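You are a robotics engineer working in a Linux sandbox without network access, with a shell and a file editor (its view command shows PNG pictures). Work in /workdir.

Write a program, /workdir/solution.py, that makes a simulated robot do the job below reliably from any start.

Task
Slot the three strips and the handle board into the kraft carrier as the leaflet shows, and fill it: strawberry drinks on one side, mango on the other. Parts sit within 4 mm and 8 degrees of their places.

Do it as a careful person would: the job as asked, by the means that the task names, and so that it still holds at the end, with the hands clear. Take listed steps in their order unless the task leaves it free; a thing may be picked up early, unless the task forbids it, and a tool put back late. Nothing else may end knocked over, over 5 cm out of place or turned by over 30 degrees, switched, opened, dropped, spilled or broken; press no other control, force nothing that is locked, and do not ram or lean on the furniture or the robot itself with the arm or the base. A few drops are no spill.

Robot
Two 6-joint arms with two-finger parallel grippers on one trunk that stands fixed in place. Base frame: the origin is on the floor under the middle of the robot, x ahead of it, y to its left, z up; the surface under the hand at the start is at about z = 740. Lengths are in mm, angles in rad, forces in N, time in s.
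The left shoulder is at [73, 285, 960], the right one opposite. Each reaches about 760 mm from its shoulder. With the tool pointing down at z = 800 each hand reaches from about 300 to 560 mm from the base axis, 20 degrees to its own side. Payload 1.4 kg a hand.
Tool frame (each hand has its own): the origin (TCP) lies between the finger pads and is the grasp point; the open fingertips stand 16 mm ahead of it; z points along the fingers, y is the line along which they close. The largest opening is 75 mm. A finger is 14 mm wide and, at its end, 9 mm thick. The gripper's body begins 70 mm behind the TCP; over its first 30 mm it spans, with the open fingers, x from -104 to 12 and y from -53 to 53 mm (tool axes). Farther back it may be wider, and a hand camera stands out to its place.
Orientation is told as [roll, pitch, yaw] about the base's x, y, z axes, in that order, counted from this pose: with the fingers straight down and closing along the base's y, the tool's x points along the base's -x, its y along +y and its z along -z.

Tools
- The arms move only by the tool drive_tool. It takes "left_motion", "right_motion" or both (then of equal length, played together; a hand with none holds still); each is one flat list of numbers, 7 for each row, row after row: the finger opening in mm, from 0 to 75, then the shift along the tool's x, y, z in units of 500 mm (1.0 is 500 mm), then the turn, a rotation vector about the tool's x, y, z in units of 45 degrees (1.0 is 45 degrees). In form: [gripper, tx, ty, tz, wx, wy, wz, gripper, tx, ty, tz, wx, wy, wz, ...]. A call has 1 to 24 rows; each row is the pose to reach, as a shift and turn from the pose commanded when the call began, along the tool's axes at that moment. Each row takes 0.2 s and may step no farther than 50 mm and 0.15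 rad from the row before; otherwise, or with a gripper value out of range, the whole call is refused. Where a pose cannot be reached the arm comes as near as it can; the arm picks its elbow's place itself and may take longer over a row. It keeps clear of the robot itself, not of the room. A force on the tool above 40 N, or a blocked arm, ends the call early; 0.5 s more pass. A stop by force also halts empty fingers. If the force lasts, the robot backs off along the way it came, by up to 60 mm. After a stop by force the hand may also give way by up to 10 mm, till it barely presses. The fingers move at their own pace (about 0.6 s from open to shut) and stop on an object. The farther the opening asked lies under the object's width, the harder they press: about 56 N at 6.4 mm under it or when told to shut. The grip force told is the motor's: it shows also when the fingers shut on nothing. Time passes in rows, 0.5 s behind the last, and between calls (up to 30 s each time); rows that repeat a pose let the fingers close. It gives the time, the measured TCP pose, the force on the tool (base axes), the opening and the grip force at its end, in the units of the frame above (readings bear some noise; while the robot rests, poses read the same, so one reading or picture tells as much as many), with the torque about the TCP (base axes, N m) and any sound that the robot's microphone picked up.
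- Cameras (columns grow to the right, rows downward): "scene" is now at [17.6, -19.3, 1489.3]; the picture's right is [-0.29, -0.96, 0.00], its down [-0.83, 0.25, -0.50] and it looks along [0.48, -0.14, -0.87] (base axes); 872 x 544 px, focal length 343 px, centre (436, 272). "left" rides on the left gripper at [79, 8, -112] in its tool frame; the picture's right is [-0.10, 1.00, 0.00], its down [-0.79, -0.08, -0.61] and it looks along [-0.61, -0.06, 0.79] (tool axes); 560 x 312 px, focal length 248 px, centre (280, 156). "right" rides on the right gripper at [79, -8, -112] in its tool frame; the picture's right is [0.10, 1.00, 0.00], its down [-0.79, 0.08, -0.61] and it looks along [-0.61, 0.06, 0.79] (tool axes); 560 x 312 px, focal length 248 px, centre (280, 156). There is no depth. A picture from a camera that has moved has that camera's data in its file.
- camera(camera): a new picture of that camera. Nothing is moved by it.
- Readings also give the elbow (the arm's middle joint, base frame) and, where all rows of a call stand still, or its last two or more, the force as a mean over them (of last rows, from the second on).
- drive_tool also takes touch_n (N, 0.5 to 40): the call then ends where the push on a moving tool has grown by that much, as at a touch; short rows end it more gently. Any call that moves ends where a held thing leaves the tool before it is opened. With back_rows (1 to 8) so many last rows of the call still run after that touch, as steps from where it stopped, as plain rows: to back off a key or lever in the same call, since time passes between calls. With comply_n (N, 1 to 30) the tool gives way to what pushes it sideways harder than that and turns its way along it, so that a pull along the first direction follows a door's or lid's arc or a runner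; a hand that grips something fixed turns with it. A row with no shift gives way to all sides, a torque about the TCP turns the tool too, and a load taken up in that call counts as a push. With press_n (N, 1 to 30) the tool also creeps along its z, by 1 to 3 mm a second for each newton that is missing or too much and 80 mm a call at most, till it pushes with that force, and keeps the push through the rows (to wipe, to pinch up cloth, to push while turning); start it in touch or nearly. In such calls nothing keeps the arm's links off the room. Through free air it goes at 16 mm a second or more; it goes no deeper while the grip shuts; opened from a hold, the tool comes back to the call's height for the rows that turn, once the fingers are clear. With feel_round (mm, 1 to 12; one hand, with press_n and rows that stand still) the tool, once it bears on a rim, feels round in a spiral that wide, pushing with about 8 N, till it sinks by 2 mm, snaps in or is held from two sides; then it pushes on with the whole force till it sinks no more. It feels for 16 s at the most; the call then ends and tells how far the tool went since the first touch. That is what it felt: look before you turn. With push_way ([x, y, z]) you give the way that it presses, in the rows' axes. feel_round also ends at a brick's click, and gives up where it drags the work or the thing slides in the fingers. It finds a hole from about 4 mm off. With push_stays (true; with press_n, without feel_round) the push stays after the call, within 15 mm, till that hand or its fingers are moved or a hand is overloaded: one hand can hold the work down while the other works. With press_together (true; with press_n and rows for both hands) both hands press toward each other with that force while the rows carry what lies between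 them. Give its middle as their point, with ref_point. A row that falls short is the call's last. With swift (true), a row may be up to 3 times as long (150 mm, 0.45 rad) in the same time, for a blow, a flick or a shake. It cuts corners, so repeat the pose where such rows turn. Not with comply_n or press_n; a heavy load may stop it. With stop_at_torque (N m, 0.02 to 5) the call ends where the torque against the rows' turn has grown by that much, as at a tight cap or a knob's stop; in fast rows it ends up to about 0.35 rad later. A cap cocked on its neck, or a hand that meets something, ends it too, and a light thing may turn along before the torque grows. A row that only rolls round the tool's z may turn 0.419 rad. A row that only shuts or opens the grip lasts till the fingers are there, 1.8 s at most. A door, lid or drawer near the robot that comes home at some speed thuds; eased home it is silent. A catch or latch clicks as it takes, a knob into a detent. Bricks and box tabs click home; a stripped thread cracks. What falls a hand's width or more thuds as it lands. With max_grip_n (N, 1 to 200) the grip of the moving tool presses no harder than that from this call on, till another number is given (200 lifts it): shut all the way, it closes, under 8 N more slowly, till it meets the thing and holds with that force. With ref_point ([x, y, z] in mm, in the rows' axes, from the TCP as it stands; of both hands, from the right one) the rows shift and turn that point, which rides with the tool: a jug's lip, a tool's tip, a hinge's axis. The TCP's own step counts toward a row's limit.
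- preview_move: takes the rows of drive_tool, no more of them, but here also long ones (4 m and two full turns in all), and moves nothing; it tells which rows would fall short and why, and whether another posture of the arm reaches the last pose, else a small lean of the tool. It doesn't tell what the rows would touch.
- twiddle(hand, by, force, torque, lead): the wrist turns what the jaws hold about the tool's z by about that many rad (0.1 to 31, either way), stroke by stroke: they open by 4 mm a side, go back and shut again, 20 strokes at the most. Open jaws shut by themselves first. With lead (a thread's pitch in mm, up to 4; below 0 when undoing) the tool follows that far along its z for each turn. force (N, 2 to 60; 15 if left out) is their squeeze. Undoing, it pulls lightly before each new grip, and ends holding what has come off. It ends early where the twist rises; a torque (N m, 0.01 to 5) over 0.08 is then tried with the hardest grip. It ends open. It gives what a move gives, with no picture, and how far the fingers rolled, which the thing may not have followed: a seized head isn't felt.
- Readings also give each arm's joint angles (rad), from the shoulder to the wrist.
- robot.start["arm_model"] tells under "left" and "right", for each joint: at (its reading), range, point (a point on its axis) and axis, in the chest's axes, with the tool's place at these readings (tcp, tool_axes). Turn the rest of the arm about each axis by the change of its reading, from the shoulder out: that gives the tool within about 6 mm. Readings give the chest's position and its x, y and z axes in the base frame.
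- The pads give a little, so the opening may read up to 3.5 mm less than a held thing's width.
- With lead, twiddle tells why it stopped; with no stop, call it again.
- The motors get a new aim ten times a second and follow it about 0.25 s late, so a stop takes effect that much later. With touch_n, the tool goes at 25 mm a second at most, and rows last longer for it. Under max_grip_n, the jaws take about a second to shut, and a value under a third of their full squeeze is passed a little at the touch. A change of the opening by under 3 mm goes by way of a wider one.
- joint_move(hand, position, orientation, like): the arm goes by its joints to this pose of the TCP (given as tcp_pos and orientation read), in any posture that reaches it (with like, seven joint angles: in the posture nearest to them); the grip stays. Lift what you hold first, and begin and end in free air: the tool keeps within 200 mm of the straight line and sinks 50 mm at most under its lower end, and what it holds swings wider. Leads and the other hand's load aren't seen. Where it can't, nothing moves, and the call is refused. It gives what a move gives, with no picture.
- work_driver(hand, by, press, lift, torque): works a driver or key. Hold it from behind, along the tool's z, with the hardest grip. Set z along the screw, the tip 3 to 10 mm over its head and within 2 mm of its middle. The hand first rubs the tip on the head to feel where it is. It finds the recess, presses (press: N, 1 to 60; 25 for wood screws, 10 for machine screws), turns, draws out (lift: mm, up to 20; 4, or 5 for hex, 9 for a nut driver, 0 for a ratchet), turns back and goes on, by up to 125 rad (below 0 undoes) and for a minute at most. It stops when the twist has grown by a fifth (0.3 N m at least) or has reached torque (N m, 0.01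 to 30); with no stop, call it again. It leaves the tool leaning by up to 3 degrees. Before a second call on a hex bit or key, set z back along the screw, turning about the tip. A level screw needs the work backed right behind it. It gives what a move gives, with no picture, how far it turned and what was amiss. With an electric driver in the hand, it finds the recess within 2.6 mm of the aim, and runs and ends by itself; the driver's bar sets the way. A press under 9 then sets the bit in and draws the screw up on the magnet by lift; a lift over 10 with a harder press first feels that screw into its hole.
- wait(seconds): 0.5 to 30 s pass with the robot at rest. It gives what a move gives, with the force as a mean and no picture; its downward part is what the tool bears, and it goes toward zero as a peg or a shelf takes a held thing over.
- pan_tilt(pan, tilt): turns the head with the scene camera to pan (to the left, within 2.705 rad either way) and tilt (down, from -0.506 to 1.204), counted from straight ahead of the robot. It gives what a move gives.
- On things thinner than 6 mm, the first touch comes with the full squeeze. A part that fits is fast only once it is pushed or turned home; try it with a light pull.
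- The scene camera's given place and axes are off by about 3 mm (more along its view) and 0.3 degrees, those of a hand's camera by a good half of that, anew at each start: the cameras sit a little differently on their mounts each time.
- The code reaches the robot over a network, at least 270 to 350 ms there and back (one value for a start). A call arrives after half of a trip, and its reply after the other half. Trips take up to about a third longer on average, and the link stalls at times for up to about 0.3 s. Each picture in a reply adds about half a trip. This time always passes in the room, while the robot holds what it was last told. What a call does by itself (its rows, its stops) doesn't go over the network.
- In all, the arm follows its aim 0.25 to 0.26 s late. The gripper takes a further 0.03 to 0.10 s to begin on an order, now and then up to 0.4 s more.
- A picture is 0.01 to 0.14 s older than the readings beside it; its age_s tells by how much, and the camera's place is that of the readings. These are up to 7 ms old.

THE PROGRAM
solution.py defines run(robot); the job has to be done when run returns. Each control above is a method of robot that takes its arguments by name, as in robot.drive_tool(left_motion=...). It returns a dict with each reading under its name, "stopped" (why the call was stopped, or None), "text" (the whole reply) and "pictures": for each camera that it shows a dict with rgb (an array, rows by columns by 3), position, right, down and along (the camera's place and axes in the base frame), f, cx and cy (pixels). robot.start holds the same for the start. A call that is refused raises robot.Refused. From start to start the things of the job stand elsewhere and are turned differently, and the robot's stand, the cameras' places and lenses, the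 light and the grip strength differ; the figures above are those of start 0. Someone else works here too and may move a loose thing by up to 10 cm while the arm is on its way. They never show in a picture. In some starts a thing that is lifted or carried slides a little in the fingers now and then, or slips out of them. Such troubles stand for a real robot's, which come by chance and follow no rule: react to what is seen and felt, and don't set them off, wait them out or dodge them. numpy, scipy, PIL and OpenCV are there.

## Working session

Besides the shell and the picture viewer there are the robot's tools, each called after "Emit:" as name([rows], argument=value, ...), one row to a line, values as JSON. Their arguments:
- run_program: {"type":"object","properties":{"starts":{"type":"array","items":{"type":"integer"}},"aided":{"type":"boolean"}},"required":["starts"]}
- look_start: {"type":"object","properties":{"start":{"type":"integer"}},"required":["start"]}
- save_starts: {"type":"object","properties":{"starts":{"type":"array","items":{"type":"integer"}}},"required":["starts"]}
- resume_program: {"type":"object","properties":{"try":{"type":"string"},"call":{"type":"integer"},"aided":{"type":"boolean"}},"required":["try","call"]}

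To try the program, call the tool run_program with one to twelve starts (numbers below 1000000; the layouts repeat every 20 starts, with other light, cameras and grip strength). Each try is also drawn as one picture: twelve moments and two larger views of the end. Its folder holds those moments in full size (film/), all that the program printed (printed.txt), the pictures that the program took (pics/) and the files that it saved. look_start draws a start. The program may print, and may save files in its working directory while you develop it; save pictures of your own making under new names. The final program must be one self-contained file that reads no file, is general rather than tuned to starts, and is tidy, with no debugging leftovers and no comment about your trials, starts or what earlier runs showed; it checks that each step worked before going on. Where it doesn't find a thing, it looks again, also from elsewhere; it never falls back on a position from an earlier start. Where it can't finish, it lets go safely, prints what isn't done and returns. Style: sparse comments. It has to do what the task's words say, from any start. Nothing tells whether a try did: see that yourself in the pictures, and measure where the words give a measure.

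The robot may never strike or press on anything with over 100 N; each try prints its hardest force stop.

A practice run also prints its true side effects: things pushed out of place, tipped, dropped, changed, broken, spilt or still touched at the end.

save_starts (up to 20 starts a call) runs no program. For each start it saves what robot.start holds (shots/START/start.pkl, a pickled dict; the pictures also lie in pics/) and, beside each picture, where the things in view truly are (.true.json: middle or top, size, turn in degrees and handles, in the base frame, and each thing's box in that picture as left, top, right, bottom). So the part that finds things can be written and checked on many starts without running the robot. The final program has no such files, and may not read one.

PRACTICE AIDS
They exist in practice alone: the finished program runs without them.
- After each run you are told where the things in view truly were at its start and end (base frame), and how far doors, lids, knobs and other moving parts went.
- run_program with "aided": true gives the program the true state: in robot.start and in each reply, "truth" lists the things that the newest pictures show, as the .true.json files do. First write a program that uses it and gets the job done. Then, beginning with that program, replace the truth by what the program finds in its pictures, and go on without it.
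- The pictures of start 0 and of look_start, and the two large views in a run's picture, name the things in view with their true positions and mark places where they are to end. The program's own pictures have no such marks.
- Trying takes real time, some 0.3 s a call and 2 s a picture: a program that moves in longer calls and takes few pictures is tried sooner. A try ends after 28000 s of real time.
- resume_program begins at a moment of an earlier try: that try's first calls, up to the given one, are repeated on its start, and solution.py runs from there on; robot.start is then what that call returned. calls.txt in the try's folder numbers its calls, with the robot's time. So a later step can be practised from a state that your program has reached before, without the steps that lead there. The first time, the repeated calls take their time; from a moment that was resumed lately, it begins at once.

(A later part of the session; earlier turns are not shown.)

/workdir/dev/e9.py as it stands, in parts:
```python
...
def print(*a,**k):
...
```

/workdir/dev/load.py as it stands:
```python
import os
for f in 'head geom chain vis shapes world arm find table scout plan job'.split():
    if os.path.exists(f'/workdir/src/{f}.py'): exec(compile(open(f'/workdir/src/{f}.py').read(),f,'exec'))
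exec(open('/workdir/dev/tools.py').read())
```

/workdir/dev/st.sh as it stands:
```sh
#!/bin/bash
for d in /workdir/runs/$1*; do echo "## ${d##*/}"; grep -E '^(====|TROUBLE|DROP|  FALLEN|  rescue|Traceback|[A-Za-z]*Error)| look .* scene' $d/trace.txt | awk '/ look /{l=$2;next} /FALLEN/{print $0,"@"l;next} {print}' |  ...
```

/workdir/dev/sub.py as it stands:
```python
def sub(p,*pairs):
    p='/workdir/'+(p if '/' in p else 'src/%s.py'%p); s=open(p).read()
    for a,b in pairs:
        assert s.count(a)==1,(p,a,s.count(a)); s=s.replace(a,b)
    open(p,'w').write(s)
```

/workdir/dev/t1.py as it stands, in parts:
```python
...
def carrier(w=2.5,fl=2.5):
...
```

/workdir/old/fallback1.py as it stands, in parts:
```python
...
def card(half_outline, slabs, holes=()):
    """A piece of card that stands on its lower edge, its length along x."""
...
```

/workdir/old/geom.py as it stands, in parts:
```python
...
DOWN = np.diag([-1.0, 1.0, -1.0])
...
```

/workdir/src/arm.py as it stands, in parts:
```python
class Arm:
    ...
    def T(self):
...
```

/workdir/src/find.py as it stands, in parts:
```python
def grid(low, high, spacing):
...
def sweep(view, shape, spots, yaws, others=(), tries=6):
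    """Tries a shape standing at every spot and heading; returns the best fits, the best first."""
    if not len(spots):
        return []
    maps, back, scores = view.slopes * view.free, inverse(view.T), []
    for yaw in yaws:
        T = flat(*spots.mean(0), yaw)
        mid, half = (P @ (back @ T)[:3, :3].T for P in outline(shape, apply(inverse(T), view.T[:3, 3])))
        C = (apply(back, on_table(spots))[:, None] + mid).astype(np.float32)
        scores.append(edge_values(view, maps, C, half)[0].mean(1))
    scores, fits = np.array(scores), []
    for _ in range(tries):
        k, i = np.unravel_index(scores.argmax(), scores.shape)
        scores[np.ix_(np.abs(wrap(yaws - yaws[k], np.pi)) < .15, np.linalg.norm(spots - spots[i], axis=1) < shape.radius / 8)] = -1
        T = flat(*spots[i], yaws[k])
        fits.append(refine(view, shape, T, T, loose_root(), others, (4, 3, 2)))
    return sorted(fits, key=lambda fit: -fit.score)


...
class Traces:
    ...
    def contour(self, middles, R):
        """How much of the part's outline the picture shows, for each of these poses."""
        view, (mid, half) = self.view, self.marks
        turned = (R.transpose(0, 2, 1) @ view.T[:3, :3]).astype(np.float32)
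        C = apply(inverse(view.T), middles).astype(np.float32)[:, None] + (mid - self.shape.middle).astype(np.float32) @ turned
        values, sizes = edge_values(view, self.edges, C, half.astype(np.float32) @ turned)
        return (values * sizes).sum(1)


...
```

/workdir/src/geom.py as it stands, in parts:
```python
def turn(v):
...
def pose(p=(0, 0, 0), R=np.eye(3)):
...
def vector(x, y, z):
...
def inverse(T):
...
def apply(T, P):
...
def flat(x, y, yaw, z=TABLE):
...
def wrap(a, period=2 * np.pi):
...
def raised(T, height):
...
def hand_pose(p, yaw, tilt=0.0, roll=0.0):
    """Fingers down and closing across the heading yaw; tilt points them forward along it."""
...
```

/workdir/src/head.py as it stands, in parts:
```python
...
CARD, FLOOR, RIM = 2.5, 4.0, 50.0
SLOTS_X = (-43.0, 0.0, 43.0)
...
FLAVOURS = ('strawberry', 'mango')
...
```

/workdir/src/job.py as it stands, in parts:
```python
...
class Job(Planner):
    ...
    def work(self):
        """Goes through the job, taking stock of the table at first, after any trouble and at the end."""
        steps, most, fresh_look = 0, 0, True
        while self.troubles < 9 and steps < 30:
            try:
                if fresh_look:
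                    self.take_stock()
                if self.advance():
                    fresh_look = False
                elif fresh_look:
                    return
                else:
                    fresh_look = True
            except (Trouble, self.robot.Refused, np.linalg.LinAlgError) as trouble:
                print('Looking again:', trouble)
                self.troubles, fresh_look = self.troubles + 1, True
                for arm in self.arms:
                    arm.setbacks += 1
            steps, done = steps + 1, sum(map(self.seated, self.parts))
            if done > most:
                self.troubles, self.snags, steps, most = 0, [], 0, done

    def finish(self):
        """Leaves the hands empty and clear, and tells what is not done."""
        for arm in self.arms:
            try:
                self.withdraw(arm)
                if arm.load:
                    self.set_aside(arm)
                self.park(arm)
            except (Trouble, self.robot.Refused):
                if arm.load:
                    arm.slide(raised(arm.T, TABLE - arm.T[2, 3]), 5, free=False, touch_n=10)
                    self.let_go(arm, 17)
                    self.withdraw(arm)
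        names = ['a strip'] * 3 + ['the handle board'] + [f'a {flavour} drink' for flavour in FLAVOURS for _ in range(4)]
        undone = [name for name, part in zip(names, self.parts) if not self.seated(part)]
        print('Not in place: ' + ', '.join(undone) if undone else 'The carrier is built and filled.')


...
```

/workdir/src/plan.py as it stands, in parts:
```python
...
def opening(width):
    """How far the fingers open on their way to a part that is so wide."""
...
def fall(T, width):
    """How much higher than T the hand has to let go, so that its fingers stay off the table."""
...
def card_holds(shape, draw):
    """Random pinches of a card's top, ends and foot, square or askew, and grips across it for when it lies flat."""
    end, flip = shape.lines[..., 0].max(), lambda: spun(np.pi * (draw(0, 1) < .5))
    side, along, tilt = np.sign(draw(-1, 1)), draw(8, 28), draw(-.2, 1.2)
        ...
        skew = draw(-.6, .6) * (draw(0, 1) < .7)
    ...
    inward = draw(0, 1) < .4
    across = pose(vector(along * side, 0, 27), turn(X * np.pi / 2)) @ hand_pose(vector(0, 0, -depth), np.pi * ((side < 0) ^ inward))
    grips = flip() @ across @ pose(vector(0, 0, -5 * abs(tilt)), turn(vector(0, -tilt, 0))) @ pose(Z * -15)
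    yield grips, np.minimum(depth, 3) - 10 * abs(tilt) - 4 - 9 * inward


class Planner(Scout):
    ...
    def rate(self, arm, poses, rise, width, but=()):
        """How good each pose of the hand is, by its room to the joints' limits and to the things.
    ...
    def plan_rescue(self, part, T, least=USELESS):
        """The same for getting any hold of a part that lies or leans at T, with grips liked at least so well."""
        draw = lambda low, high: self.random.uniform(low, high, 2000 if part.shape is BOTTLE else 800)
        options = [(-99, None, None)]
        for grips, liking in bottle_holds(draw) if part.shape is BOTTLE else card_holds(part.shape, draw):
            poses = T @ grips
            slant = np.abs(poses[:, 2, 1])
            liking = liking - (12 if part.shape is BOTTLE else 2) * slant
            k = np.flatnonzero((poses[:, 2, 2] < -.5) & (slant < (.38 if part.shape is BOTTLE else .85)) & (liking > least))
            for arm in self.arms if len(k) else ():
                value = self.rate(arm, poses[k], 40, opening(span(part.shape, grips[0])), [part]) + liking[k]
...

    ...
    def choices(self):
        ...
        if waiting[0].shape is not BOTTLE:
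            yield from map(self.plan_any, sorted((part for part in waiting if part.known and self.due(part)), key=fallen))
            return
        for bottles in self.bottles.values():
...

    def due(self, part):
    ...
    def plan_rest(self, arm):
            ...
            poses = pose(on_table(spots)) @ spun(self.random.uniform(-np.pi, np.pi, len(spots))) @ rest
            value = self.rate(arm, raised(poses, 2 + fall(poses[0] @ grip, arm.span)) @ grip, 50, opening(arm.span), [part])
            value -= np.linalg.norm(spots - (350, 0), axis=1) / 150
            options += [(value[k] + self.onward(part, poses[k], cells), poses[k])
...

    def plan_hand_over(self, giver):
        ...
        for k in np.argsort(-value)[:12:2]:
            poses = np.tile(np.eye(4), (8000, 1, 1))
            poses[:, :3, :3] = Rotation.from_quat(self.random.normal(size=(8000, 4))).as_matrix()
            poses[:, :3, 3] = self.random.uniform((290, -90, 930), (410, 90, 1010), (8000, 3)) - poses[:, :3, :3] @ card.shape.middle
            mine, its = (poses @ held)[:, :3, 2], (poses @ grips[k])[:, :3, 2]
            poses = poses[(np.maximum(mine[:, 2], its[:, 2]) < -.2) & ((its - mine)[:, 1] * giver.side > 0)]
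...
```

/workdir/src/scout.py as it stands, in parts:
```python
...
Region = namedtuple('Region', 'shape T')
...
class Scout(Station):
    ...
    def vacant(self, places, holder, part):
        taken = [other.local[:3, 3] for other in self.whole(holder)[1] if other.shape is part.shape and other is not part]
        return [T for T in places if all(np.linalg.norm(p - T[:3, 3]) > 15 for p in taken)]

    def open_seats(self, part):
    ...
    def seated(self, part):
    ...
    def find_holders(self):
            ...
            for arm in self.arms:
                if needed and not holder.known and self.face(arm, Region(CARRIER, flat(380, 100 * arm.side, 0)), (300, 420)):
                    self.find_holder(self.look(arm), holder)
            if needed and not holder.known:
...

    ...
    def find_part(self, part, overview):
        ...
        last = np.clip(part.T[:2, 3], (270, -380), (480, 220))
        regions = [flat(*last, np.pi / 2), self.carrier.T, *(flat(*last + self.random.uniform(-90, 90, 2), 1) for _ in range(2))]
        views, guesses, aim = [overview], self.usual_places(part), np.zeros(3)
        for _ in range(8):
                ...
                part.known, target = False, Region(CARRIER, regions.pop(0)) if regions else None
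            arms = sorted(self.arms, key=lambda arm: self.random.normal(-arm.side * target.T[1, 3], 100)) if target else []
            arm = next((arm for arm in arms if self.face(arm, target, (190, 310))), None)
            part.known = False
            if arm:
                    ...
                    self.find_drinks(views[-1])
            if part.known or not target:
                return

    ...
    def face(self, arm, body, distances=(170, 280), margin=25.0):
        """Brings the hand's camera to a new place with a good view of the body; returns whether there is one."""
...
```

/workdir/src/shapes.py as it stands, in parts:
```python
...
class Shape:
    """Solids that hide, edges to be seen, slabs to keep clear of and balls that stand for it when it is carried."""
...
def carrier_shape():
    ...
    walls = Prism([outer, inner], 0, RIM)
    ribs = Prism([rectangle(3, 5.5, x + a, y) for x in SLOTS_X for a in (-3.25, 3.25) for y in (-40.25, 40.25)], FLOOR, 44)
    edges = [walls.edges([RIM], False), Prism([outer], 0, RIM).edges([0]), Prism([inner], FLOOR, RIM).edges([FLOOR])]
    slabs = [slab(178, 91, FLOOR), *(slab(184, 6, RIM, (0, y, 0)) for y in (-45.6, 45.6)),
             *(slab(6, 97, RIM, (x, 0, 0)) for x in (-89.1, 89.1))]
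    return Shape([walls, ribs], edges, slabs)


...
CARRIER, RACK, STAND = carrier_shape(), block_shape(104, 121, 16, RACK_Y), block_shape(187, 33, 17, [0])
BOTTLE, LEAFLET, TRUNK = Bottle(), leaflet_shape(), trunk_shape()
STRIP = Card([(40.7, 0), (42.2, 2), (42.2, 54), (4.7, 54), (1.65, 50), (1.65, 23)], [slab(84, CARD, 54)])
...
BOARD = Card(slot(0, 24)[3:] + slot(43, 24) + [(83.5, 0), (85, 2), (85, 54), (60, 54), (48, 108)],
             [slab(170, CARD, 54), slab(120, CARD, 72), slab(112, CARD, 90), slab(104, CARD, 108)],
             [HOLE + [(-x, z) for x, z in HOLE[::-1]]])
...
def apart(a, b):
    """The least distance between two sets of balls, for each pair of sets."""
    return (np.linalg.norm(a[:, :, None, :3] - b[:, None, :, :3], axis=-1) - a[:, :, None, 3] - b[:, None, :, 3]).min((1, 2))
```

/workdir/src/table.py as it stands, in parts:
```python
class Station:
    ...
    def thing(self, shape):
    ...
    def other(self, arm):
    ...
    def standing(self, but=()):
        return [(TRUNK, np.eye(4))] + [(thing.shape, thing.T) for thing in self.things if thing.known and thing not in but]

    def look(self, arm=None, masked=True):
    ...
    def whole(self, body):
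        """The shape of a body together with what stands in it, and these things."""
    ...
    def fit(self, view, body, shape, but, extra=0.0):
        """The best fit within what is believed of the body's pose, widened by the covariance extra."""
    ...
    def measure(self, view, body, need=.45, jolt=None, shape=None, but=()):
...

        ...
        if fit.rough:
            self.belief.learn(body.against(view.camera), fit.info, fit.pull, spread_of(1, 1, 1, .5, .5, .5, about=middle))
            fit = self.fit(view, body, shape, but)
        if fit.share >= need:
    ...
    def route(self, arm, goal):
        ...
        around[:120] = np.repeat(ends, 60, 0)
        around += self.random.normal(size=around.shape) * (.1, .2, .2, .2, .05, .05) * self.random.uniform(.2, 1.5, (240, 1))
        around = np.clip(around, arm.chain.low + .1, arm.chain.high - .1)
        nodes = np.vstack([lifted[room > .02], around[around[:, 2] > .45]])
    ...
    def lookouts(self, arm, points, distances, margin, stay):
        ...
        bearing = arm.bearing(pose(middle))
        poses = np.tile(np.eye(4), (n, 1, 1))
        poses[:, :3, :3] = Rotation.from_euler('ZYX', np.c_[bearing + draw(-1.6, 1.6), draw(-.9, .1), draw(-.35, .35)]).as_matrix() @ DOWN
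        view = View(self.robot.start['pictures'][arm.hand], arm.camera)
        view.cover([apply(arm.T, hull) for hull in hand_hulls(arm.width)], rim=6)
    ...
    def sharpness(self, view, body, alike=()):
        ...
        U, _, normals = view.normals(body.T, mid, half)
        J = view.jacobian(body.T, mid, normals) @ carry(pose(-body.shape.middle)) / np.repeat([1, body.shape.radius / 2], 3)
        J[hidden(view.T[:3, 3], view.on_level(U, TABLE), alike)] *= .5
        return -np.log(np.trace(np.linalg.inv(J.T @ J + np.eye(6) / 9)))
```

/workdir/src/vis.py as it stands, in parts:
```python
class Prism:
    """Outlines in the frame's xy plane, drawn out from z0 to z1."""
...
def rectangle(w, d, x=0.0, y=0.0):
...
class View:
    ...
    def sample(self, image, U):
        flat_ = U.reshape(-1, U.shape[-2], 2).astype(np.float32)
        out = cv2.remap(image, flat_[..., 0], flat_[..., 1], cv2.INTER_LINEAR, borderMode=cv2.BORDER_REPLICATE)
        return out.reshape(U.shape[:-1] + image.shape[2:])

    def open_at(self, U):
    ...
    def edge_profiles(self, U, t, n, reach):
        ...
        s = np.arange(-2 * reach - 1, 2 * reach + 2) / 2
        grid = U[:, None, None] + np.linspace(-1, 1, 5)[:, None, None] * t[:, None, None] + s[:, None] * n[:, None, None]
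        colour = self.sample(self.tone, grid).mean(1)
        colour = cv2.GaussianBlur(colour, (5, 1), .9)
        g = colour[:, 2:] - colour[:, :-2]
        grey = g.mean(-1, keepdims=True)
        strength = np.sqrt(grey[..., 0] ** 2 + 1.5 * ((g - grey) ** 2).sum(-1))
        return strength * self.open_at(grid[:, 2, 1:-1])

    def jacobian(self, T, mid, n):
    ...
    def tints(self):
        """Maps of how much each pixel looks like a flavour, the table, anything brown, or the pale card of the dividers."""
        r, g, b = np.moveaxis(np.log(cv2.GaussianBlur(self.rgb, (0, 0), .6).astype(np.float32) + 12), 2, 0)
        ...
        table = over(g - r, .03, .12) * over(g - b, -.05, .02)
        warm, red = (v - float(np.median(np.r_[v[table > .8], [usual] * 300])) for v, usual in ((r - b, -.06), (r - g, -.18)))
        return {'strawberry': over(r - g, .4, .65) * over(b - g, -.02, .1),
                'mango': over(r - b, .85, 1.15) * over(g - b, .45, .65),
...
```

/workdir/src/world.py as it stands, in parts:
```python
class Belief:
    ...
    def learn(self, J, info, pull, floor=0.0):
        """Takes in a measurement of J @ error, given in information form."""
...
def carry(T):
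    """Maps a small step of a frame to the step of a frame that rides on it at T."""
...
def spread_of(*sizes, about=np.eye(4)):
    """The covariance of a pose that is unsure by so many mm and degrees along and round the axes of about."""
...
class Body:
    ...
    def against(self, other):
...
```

```bash
cd /workdir; python - <<'E'
exec(open('dev/sub.py').read())
sub('find',
("""        scores[np.ix_(np.abs(wrap(yaws - yaws[k], np.pi)) < .15, np.linalg.norm(spots - spots[i], axis=1) < shape.radius / 8)] = -1
""","""        alike, near = np.abs(wrap(yaws - yaws[k], np.pi)) < .15, np.linalg.norm(spots - spots[i], axis=1)
        scores[np.ix_(alike, near < shape.radius / 8)] = -1
"""),
("""        C = apply(inverse(view.T), middles).astype(np.float32)[:, None] + (mid - self.shape.middle).astype(np.float32) @ turned
""","""        C = apply(inverse(view.T), middles).astype(np.float32)[:, None]
        C = C + (mid - self.shape.middle).astype(np.float32) @ turned
"""))
sub('job',
("""        names = ['a strip'] * 3 + ['the handle board'] + [f'a {flavour} drink' for flavour in FLAVOURS for _ in range(4)]
        undone = [name for name, part in zip(names, self.parts) if not self.seated(part)]
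""","""        names = {STRIP: 'a strip', BOARD: 'the handle board', BOTTLE: 'a {} drink'}
        undone = [names[part.shape].format(self.colours[part]) for part in self.parts if not self.seated(part)]
"""),
("np.linalg.LinAlgError","ValueError"))
sub('plan',
("""    across = pose(vector(along * side, 0, 27), turn(X * np.pi / 2)) @ hand_pose(vector(0, 0, -depth), np.pi * ((side < 0) ^ inward))
""","""    across = pose(vector(along * side, 0, 27), turn(X * np.pi / 2))
    across = across @ hand_pose(vector(0, 0, -depth), np.pi * ((side < 0) ^ inward))
"""),
("""        draw = lambda low, high: self.random.uniform(low, high, 2000 if part.shape is BOTTLE else 800)
        options = [(-99, None, None)]
""","""        count, dislike, steepest = (2000, 12, .38) if part.shape is BOTTLE else (800, 2, .85)
        options, draw = [(-99, None, None)], lambda low, high: self.random.uniform(low, high, count)
"""),
("""            liking = liking - (12 if part.shape is BOTTLE else 2) * slant
            k = np.flatnonzero((poses[:, 2, 2] < -.5) & (slant < (.38 if part.shape is BOTTLE else .85)) & (liking > least))
""","""            liking = liking - dislike * slant
            k = np.flatnonzero((poses[:, 2, 2] < -.5) & (slant < steepest) & (liking > least))
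"""),
("""            yield from map(self.plan_any, sorted((part for part in waiting if part.known and self.due(part)), key=fallen))
""","""            cards = [part for part in waiting if part.known and self.due(part)]
            yield from map(self.plan_any, sorted(cards, key=fallen))
"""),
("""            value = self.rate(arm, raised(poses, 2 + fall(poses[0] @ grip, arm.span)) @ grip, 50, opening(arm.span), [part])
""","""            hands = raised(poses @ grip, 2 + fall(poses[0] @ grip, arm.span))
            value = self.rate(arm, hands, 50, opening(arm.span), [part])
"""),
("""            poses = np.tile(np.eye(4), (8000, 1, 1))
            poses[:, :3, :3] = Rotation.from_quat(self.random.normal(size=(8000, 4))).as_matrix()
            poses[:, :3, 3] = self.random.uniform((290, -90, 930), (410, 90, 1010), (8000, 3)) - poses[:, :3, :3] @ card.shape.middle
""","""            R = Rotation.from_quat(self.random.normal(size=(8000, 4))).as_matrix()
            poses = pose(self.random.uniform((290, -90, 930), (410, 90, 1010), (8000, 3)) - R @ card.shape.middle, R)
"""))
sub('scout',
("""        taken = [other.local[:3, 3] for other in self.whole(holder)[1] if other.shape is part.shape and other is not part]
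        return [T for T in places if all(np.linalg.norm(p - T[:3, 3]) > 15 for p in taken)]
""","""        taken = [other.local for other in self.whole(holder)[1] if other.shape is part.shape and other is not part]
        return [T for T in places if all(np.linalg.norm((there - T)[:3, 3]) > 15 for there in taken)]
"""),
("""                if needed and not holder.known and self.face(arm, Region(CARRIER, flat(380, 100 * arm.side, 0)), (300, 420)):
""","""                region = Region(CARRIER, flat(380, 100 * arm.side, 0))
                if needed and not holder.known and self.face(arm, region, (300, 420)):
"""),
("""        regions = [flat(*last, np.pi / 2), self.carrier.T, *(flat(*last + self.random.uniform(-90, 90, 2), 1) for _ in range(2))]
""","""        regions = [flat(*last, np.pi / 2), self.carrier.T]
        regions += [flat(*last + self.random.uniform(-90, 90, 2), 1) for _ in range(2)]
"""),
("""            arms = sorted(self.arms, key=lambda arm: self.random.normal(-arm.side * target.T[1, 3], 100)) if target else []
            arm = next((arm for arm in arms if self.face(arm, target, (190, 310))), None)
""","""            if target is None:
                return
            arms = sorted(self.arms, key=lambda arm: self.random.normal(-arm.side * target.T[1, 3], 100))
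            arm = next((arm for arm in arms if self.face(arm, target, (190, 310))), None)
"""),
("""            if part.known or not target:
""","""            if part.known:
"""))
sub('shapes',
("""    ribs = Prism([rectangle(3, 5.5, x + a, y) for x in SLOTS_X for a in (-3.25, 3.25) for y in (-40.25, 40.25)], FLOOR, 44)
""","""    ribs = [rectangle(3, 5.5, x + a, y) for x in SLOTS_X for a in (-3.25, 3.25) for y in (-40.25, 40.25)]
"""),("Shape([walls, ribs], edges, slabs)","Shape([walls, Prism(ribs, FLOOR, 44)], edges, slabs)"),
("""    return (np.linalg.norm(a[:, :, None, :3] - b[:, None, :, :3], axis=-1) - a[:, :, None, 3] - b[:, None, :, 3]).min((1, 2))
""","""    a, b = a[:, :, None], b[:, None]
    return (np.linalg.norm(a[..., :3] - b[..., :3], axis=-1) - a[..., 3] - b[..., 3]).min((1, 2))
"""))
sub('table',
("""        return [(TRUNK, np.eye(4))] + [(thing.shape, thing.T) for thing in self.things if thing.known and thing not in but]
""","""        things = [(thing.shape, thing.T) for thing in self.things if thing.known and thing not in but]
        return [(TRUNK, np.eye(4)), *things]
"""),
("""            self.belief.learn(body.against(view.camera), fit.info, fit.pull, spread_of(1, 1, 1, .5, .5, .5, about=middle))
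""","""            floor = spread_of(1, 1, 1, .5, .5, .5, about=middle)
            self.belief.learn(body.against(view.camera), fit.info, fit.pull, floor)
"""),
("""        around += self.random.normal(size=around.shape) * (.1, .2, .2, .2, .05, .05) * self.random.uniform(.2, 1.5, (240, 1))
""","""        around += self.random.normal(0, (.1, .2, .2, .2, .05, .05), (240, 6)) * self.random.uniform(.2, 1.5, (240, 1))
"""),
("""        poses = np.tile(np.eye(4), (n, 1, 1))
        poses[:, :3, :3] = Rotation.from_euler('ZYX', np.c_[bearing + draw(-1.6, 1.6), draw(-.9, .1), draw(-.35, .35)]).as_matrix() @ DOWN
""","""        poses = hand_pose(np.zeros(3), bearing + draw(-1.6, 1.6), draw(-.1, .9), draw(-.35, .35))
"""),
("""        J = view.jacobian(body.T, mid, normals) @ carry(pose(-body.shape.middle)) / np.repeat([1, body.shape.radius / 2], 3)
""","""        scale = np.repeat([1, body.shape.radius / 2], 3)
        J = view.jacobian(body.T, mid, normals) @ carry(pose(-body.shape.middle)) / scale
"""))
sub('vis',
("""        grid = U[:, None, None] + np.linspace(-1, 1, 5)[:, None, None] * t[:, None, None] + s[:, None] * n[:, None, None]
        colour = self.sample(self.tone, grid).mean(1)
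        colour = cv2.GaussianBlur(colour, (5, 1), .9)
""","""        along = U[:, None] + np.linspace(-1, 1, 5)[:, None] * t[:, None]
        spots = along[:, :, None] + s[:, None] * n[:, None, None]
        colour = cv2.GaussianBlur(self.sample(self.tone, spots).mean(1), (5, 1), .9)
"""),("self.open_at(grid[:, 2, 1:-1])","self.open_at(spots[:, 2, 1:-1])"),
('"""Maps of how much each pixel looks like a flavour, the table, anything brown, or the pale card of the dividers."""',
 '"""How much each pixel looks like a flavour, the table, anything brown, or the dividers\' pale card."""'),
("""        warm, red = (v - float(np.median(np.r_[v[table > .8], [usual] * 300])) for v, usual in ((r - b, -.06), (r - g, -.18)))
""","""        against_table = lambda v, usual: v - float(np.median(np.r_[v[table > .8], [usual] * 300]))
        warm, red = against_table(r - b, -.06), against_table(r - g, -.18)
"""),
("""        flat_ = U.reshape(-1, U.shape[-2], 2).astype(np.float32)
        out = cv2.remap(image, flat_[..., 0], flat_[..., 1], cv2.INTER_LINEAR, borderMode=cv2.BORDER_REPLICATE)
""","""        rows = U.reshape(-1, U.shape[-2], 2).astype(np.float32)
        out = cv2.remap(image, rows[..., 0], rows[..., 1], cv2.INTER_LINEAR, borderMode=cv2.BORDER_REPLICATE)
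"""))
E
awk 'length>120{print FILENAME":"FNR": "length}' src/*.py; grep -n "def pose" -A4 src/geom.py; python - <<'E'
exec(open('/workdir/dev/load.py').read())
print(hand_pose(np.zeros(3),np.ones(5),np.ones(5),np.ones(5)).shape, pose(np.ones((4,3)),np.tile(np.eye(3),(4,1,1))).shape)
E
```

```text
11:def pose(p=(0, 0, 0), R=np.eye(3)):
12-    T = np.zeros((np.shape(p)[:-1] or np.shape(R)[:-2]) + (4, 4))
13-    T[..., :3, :3], T[..., :3, 3], T[..., 3, 3] = R, p, 1
14-    return T
15-
(5, 4, 4) (4, 4, 4)
```

```bash
cd /workdir; cat > dev/cfg.py <<E
DROP.update(p=0); MOST=7
E
dev/mk
```

```text
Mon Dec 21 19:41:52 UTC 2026
```

Emit:
run_program(starts=[40], aided=true)

```text
start 40: the program ran to its end; ended at 725 s after 379 calls; force stops 0; side effects: none; picture: runs/038_start40/film.png
truly, at the start (base frame, mm): kraft drinks carrier middle [392.0, -45.0, 765.0], turned -90.0 degrees; cross strip middle [370.0, 135.0, 771.0], turned -90.0 degrees; cross strip middle [415.0, 135.0, 771.0], turned -90.0 degrees; cross strip middle [460.0, 135.0, 771.0], turned -90.0 degrees; handle board middle [537.0, 80.0, 798.0], turned -90.0 degrees; strawberry drink middle [362.0, -185.0, 782.0], turned -90.0 degrees; strawberry drink middle [416.0, -306.0, 782.0], turned -98.0 degrees; strawberry drink middle [498.0, -318.0, 782.0], turned -32.0 degrees; strawberry drink middle [524.0, -184.0, 782.0], turned 15.0 degrees; mango drink middle [380.0, -246.0, 782.0], turned 85.0 degrees; mango drink middle [511.0, -61.0, 782.0], turned -149.0 degrees; mango drink middle [483.0, -249.0, 782.0], turned -146.0 degrees; mango drink middle [433.0, -183.0, 782.0], turned -93.0 degrees; double-sided tape roll middle [395.0, -425.0, 752.0], turned -90.0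 degrees; narrow hub middle [515.0, -450.0, 793.0], turned -90.0 degrees; tape dispenser middle [424.0, -590.0, 785.0], turned -90.0 degrees
truly, at the end (base frame, mm): kraft drinks carrier middle [389.0, -43.0, 765.0], turned -89.0 degrees; cross strip middle [389.0, 0.0, 771.0], turned 1.0 degrees; cross strip middle [389.0, -42.0, 771.0], turned 1.0 degrees; cross strip middle [390.0, -86.0, 771.0], turned 1.0 degrees; handle board middle [390.0, -43.0, 798.0], turned -89.0 degrees; strawberry drink middle [369.0, -21.0, 786.0], turned -97.0 degrees; strawberry drink middle [368.0, 21.0, 786.0], turned 31.0 degrees; strawberry drink middle [370.0, -66.0, 786.0], turned -42.0 degrees; strawberry drink middle [369.0, -108.0, 786.0], turned 44.0 degrees; mango drink middle [410.0, -22.0, 786.0], turned 77.0 degrees; mango drink middle [410.0, 21.0, 786.0], turned -140.0 degrees; mango drink middle [411.0, -64.0, 786.0], turned -153.0 degrees; mango drink middle [412.0, -107.0, 786.0], turned -132.0 degrees; double-sided tape roll middle [395.0, -425.0, 752.0], turned -90.0 degrees; tape dispenser middle [424.0, -590.0, 785.0], turned -90.0 degrees; narrow hub middle [515.0, -450.0, 793.0], turned -90.0 degrees
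truly, parts that move: light switch rocker turns from -7 (shut) to 7 (open) degrees: 7 at the start, 7 to 7 on the way, 7 at the end
The carrier is built and filled.
seated 12 cpu 172
```

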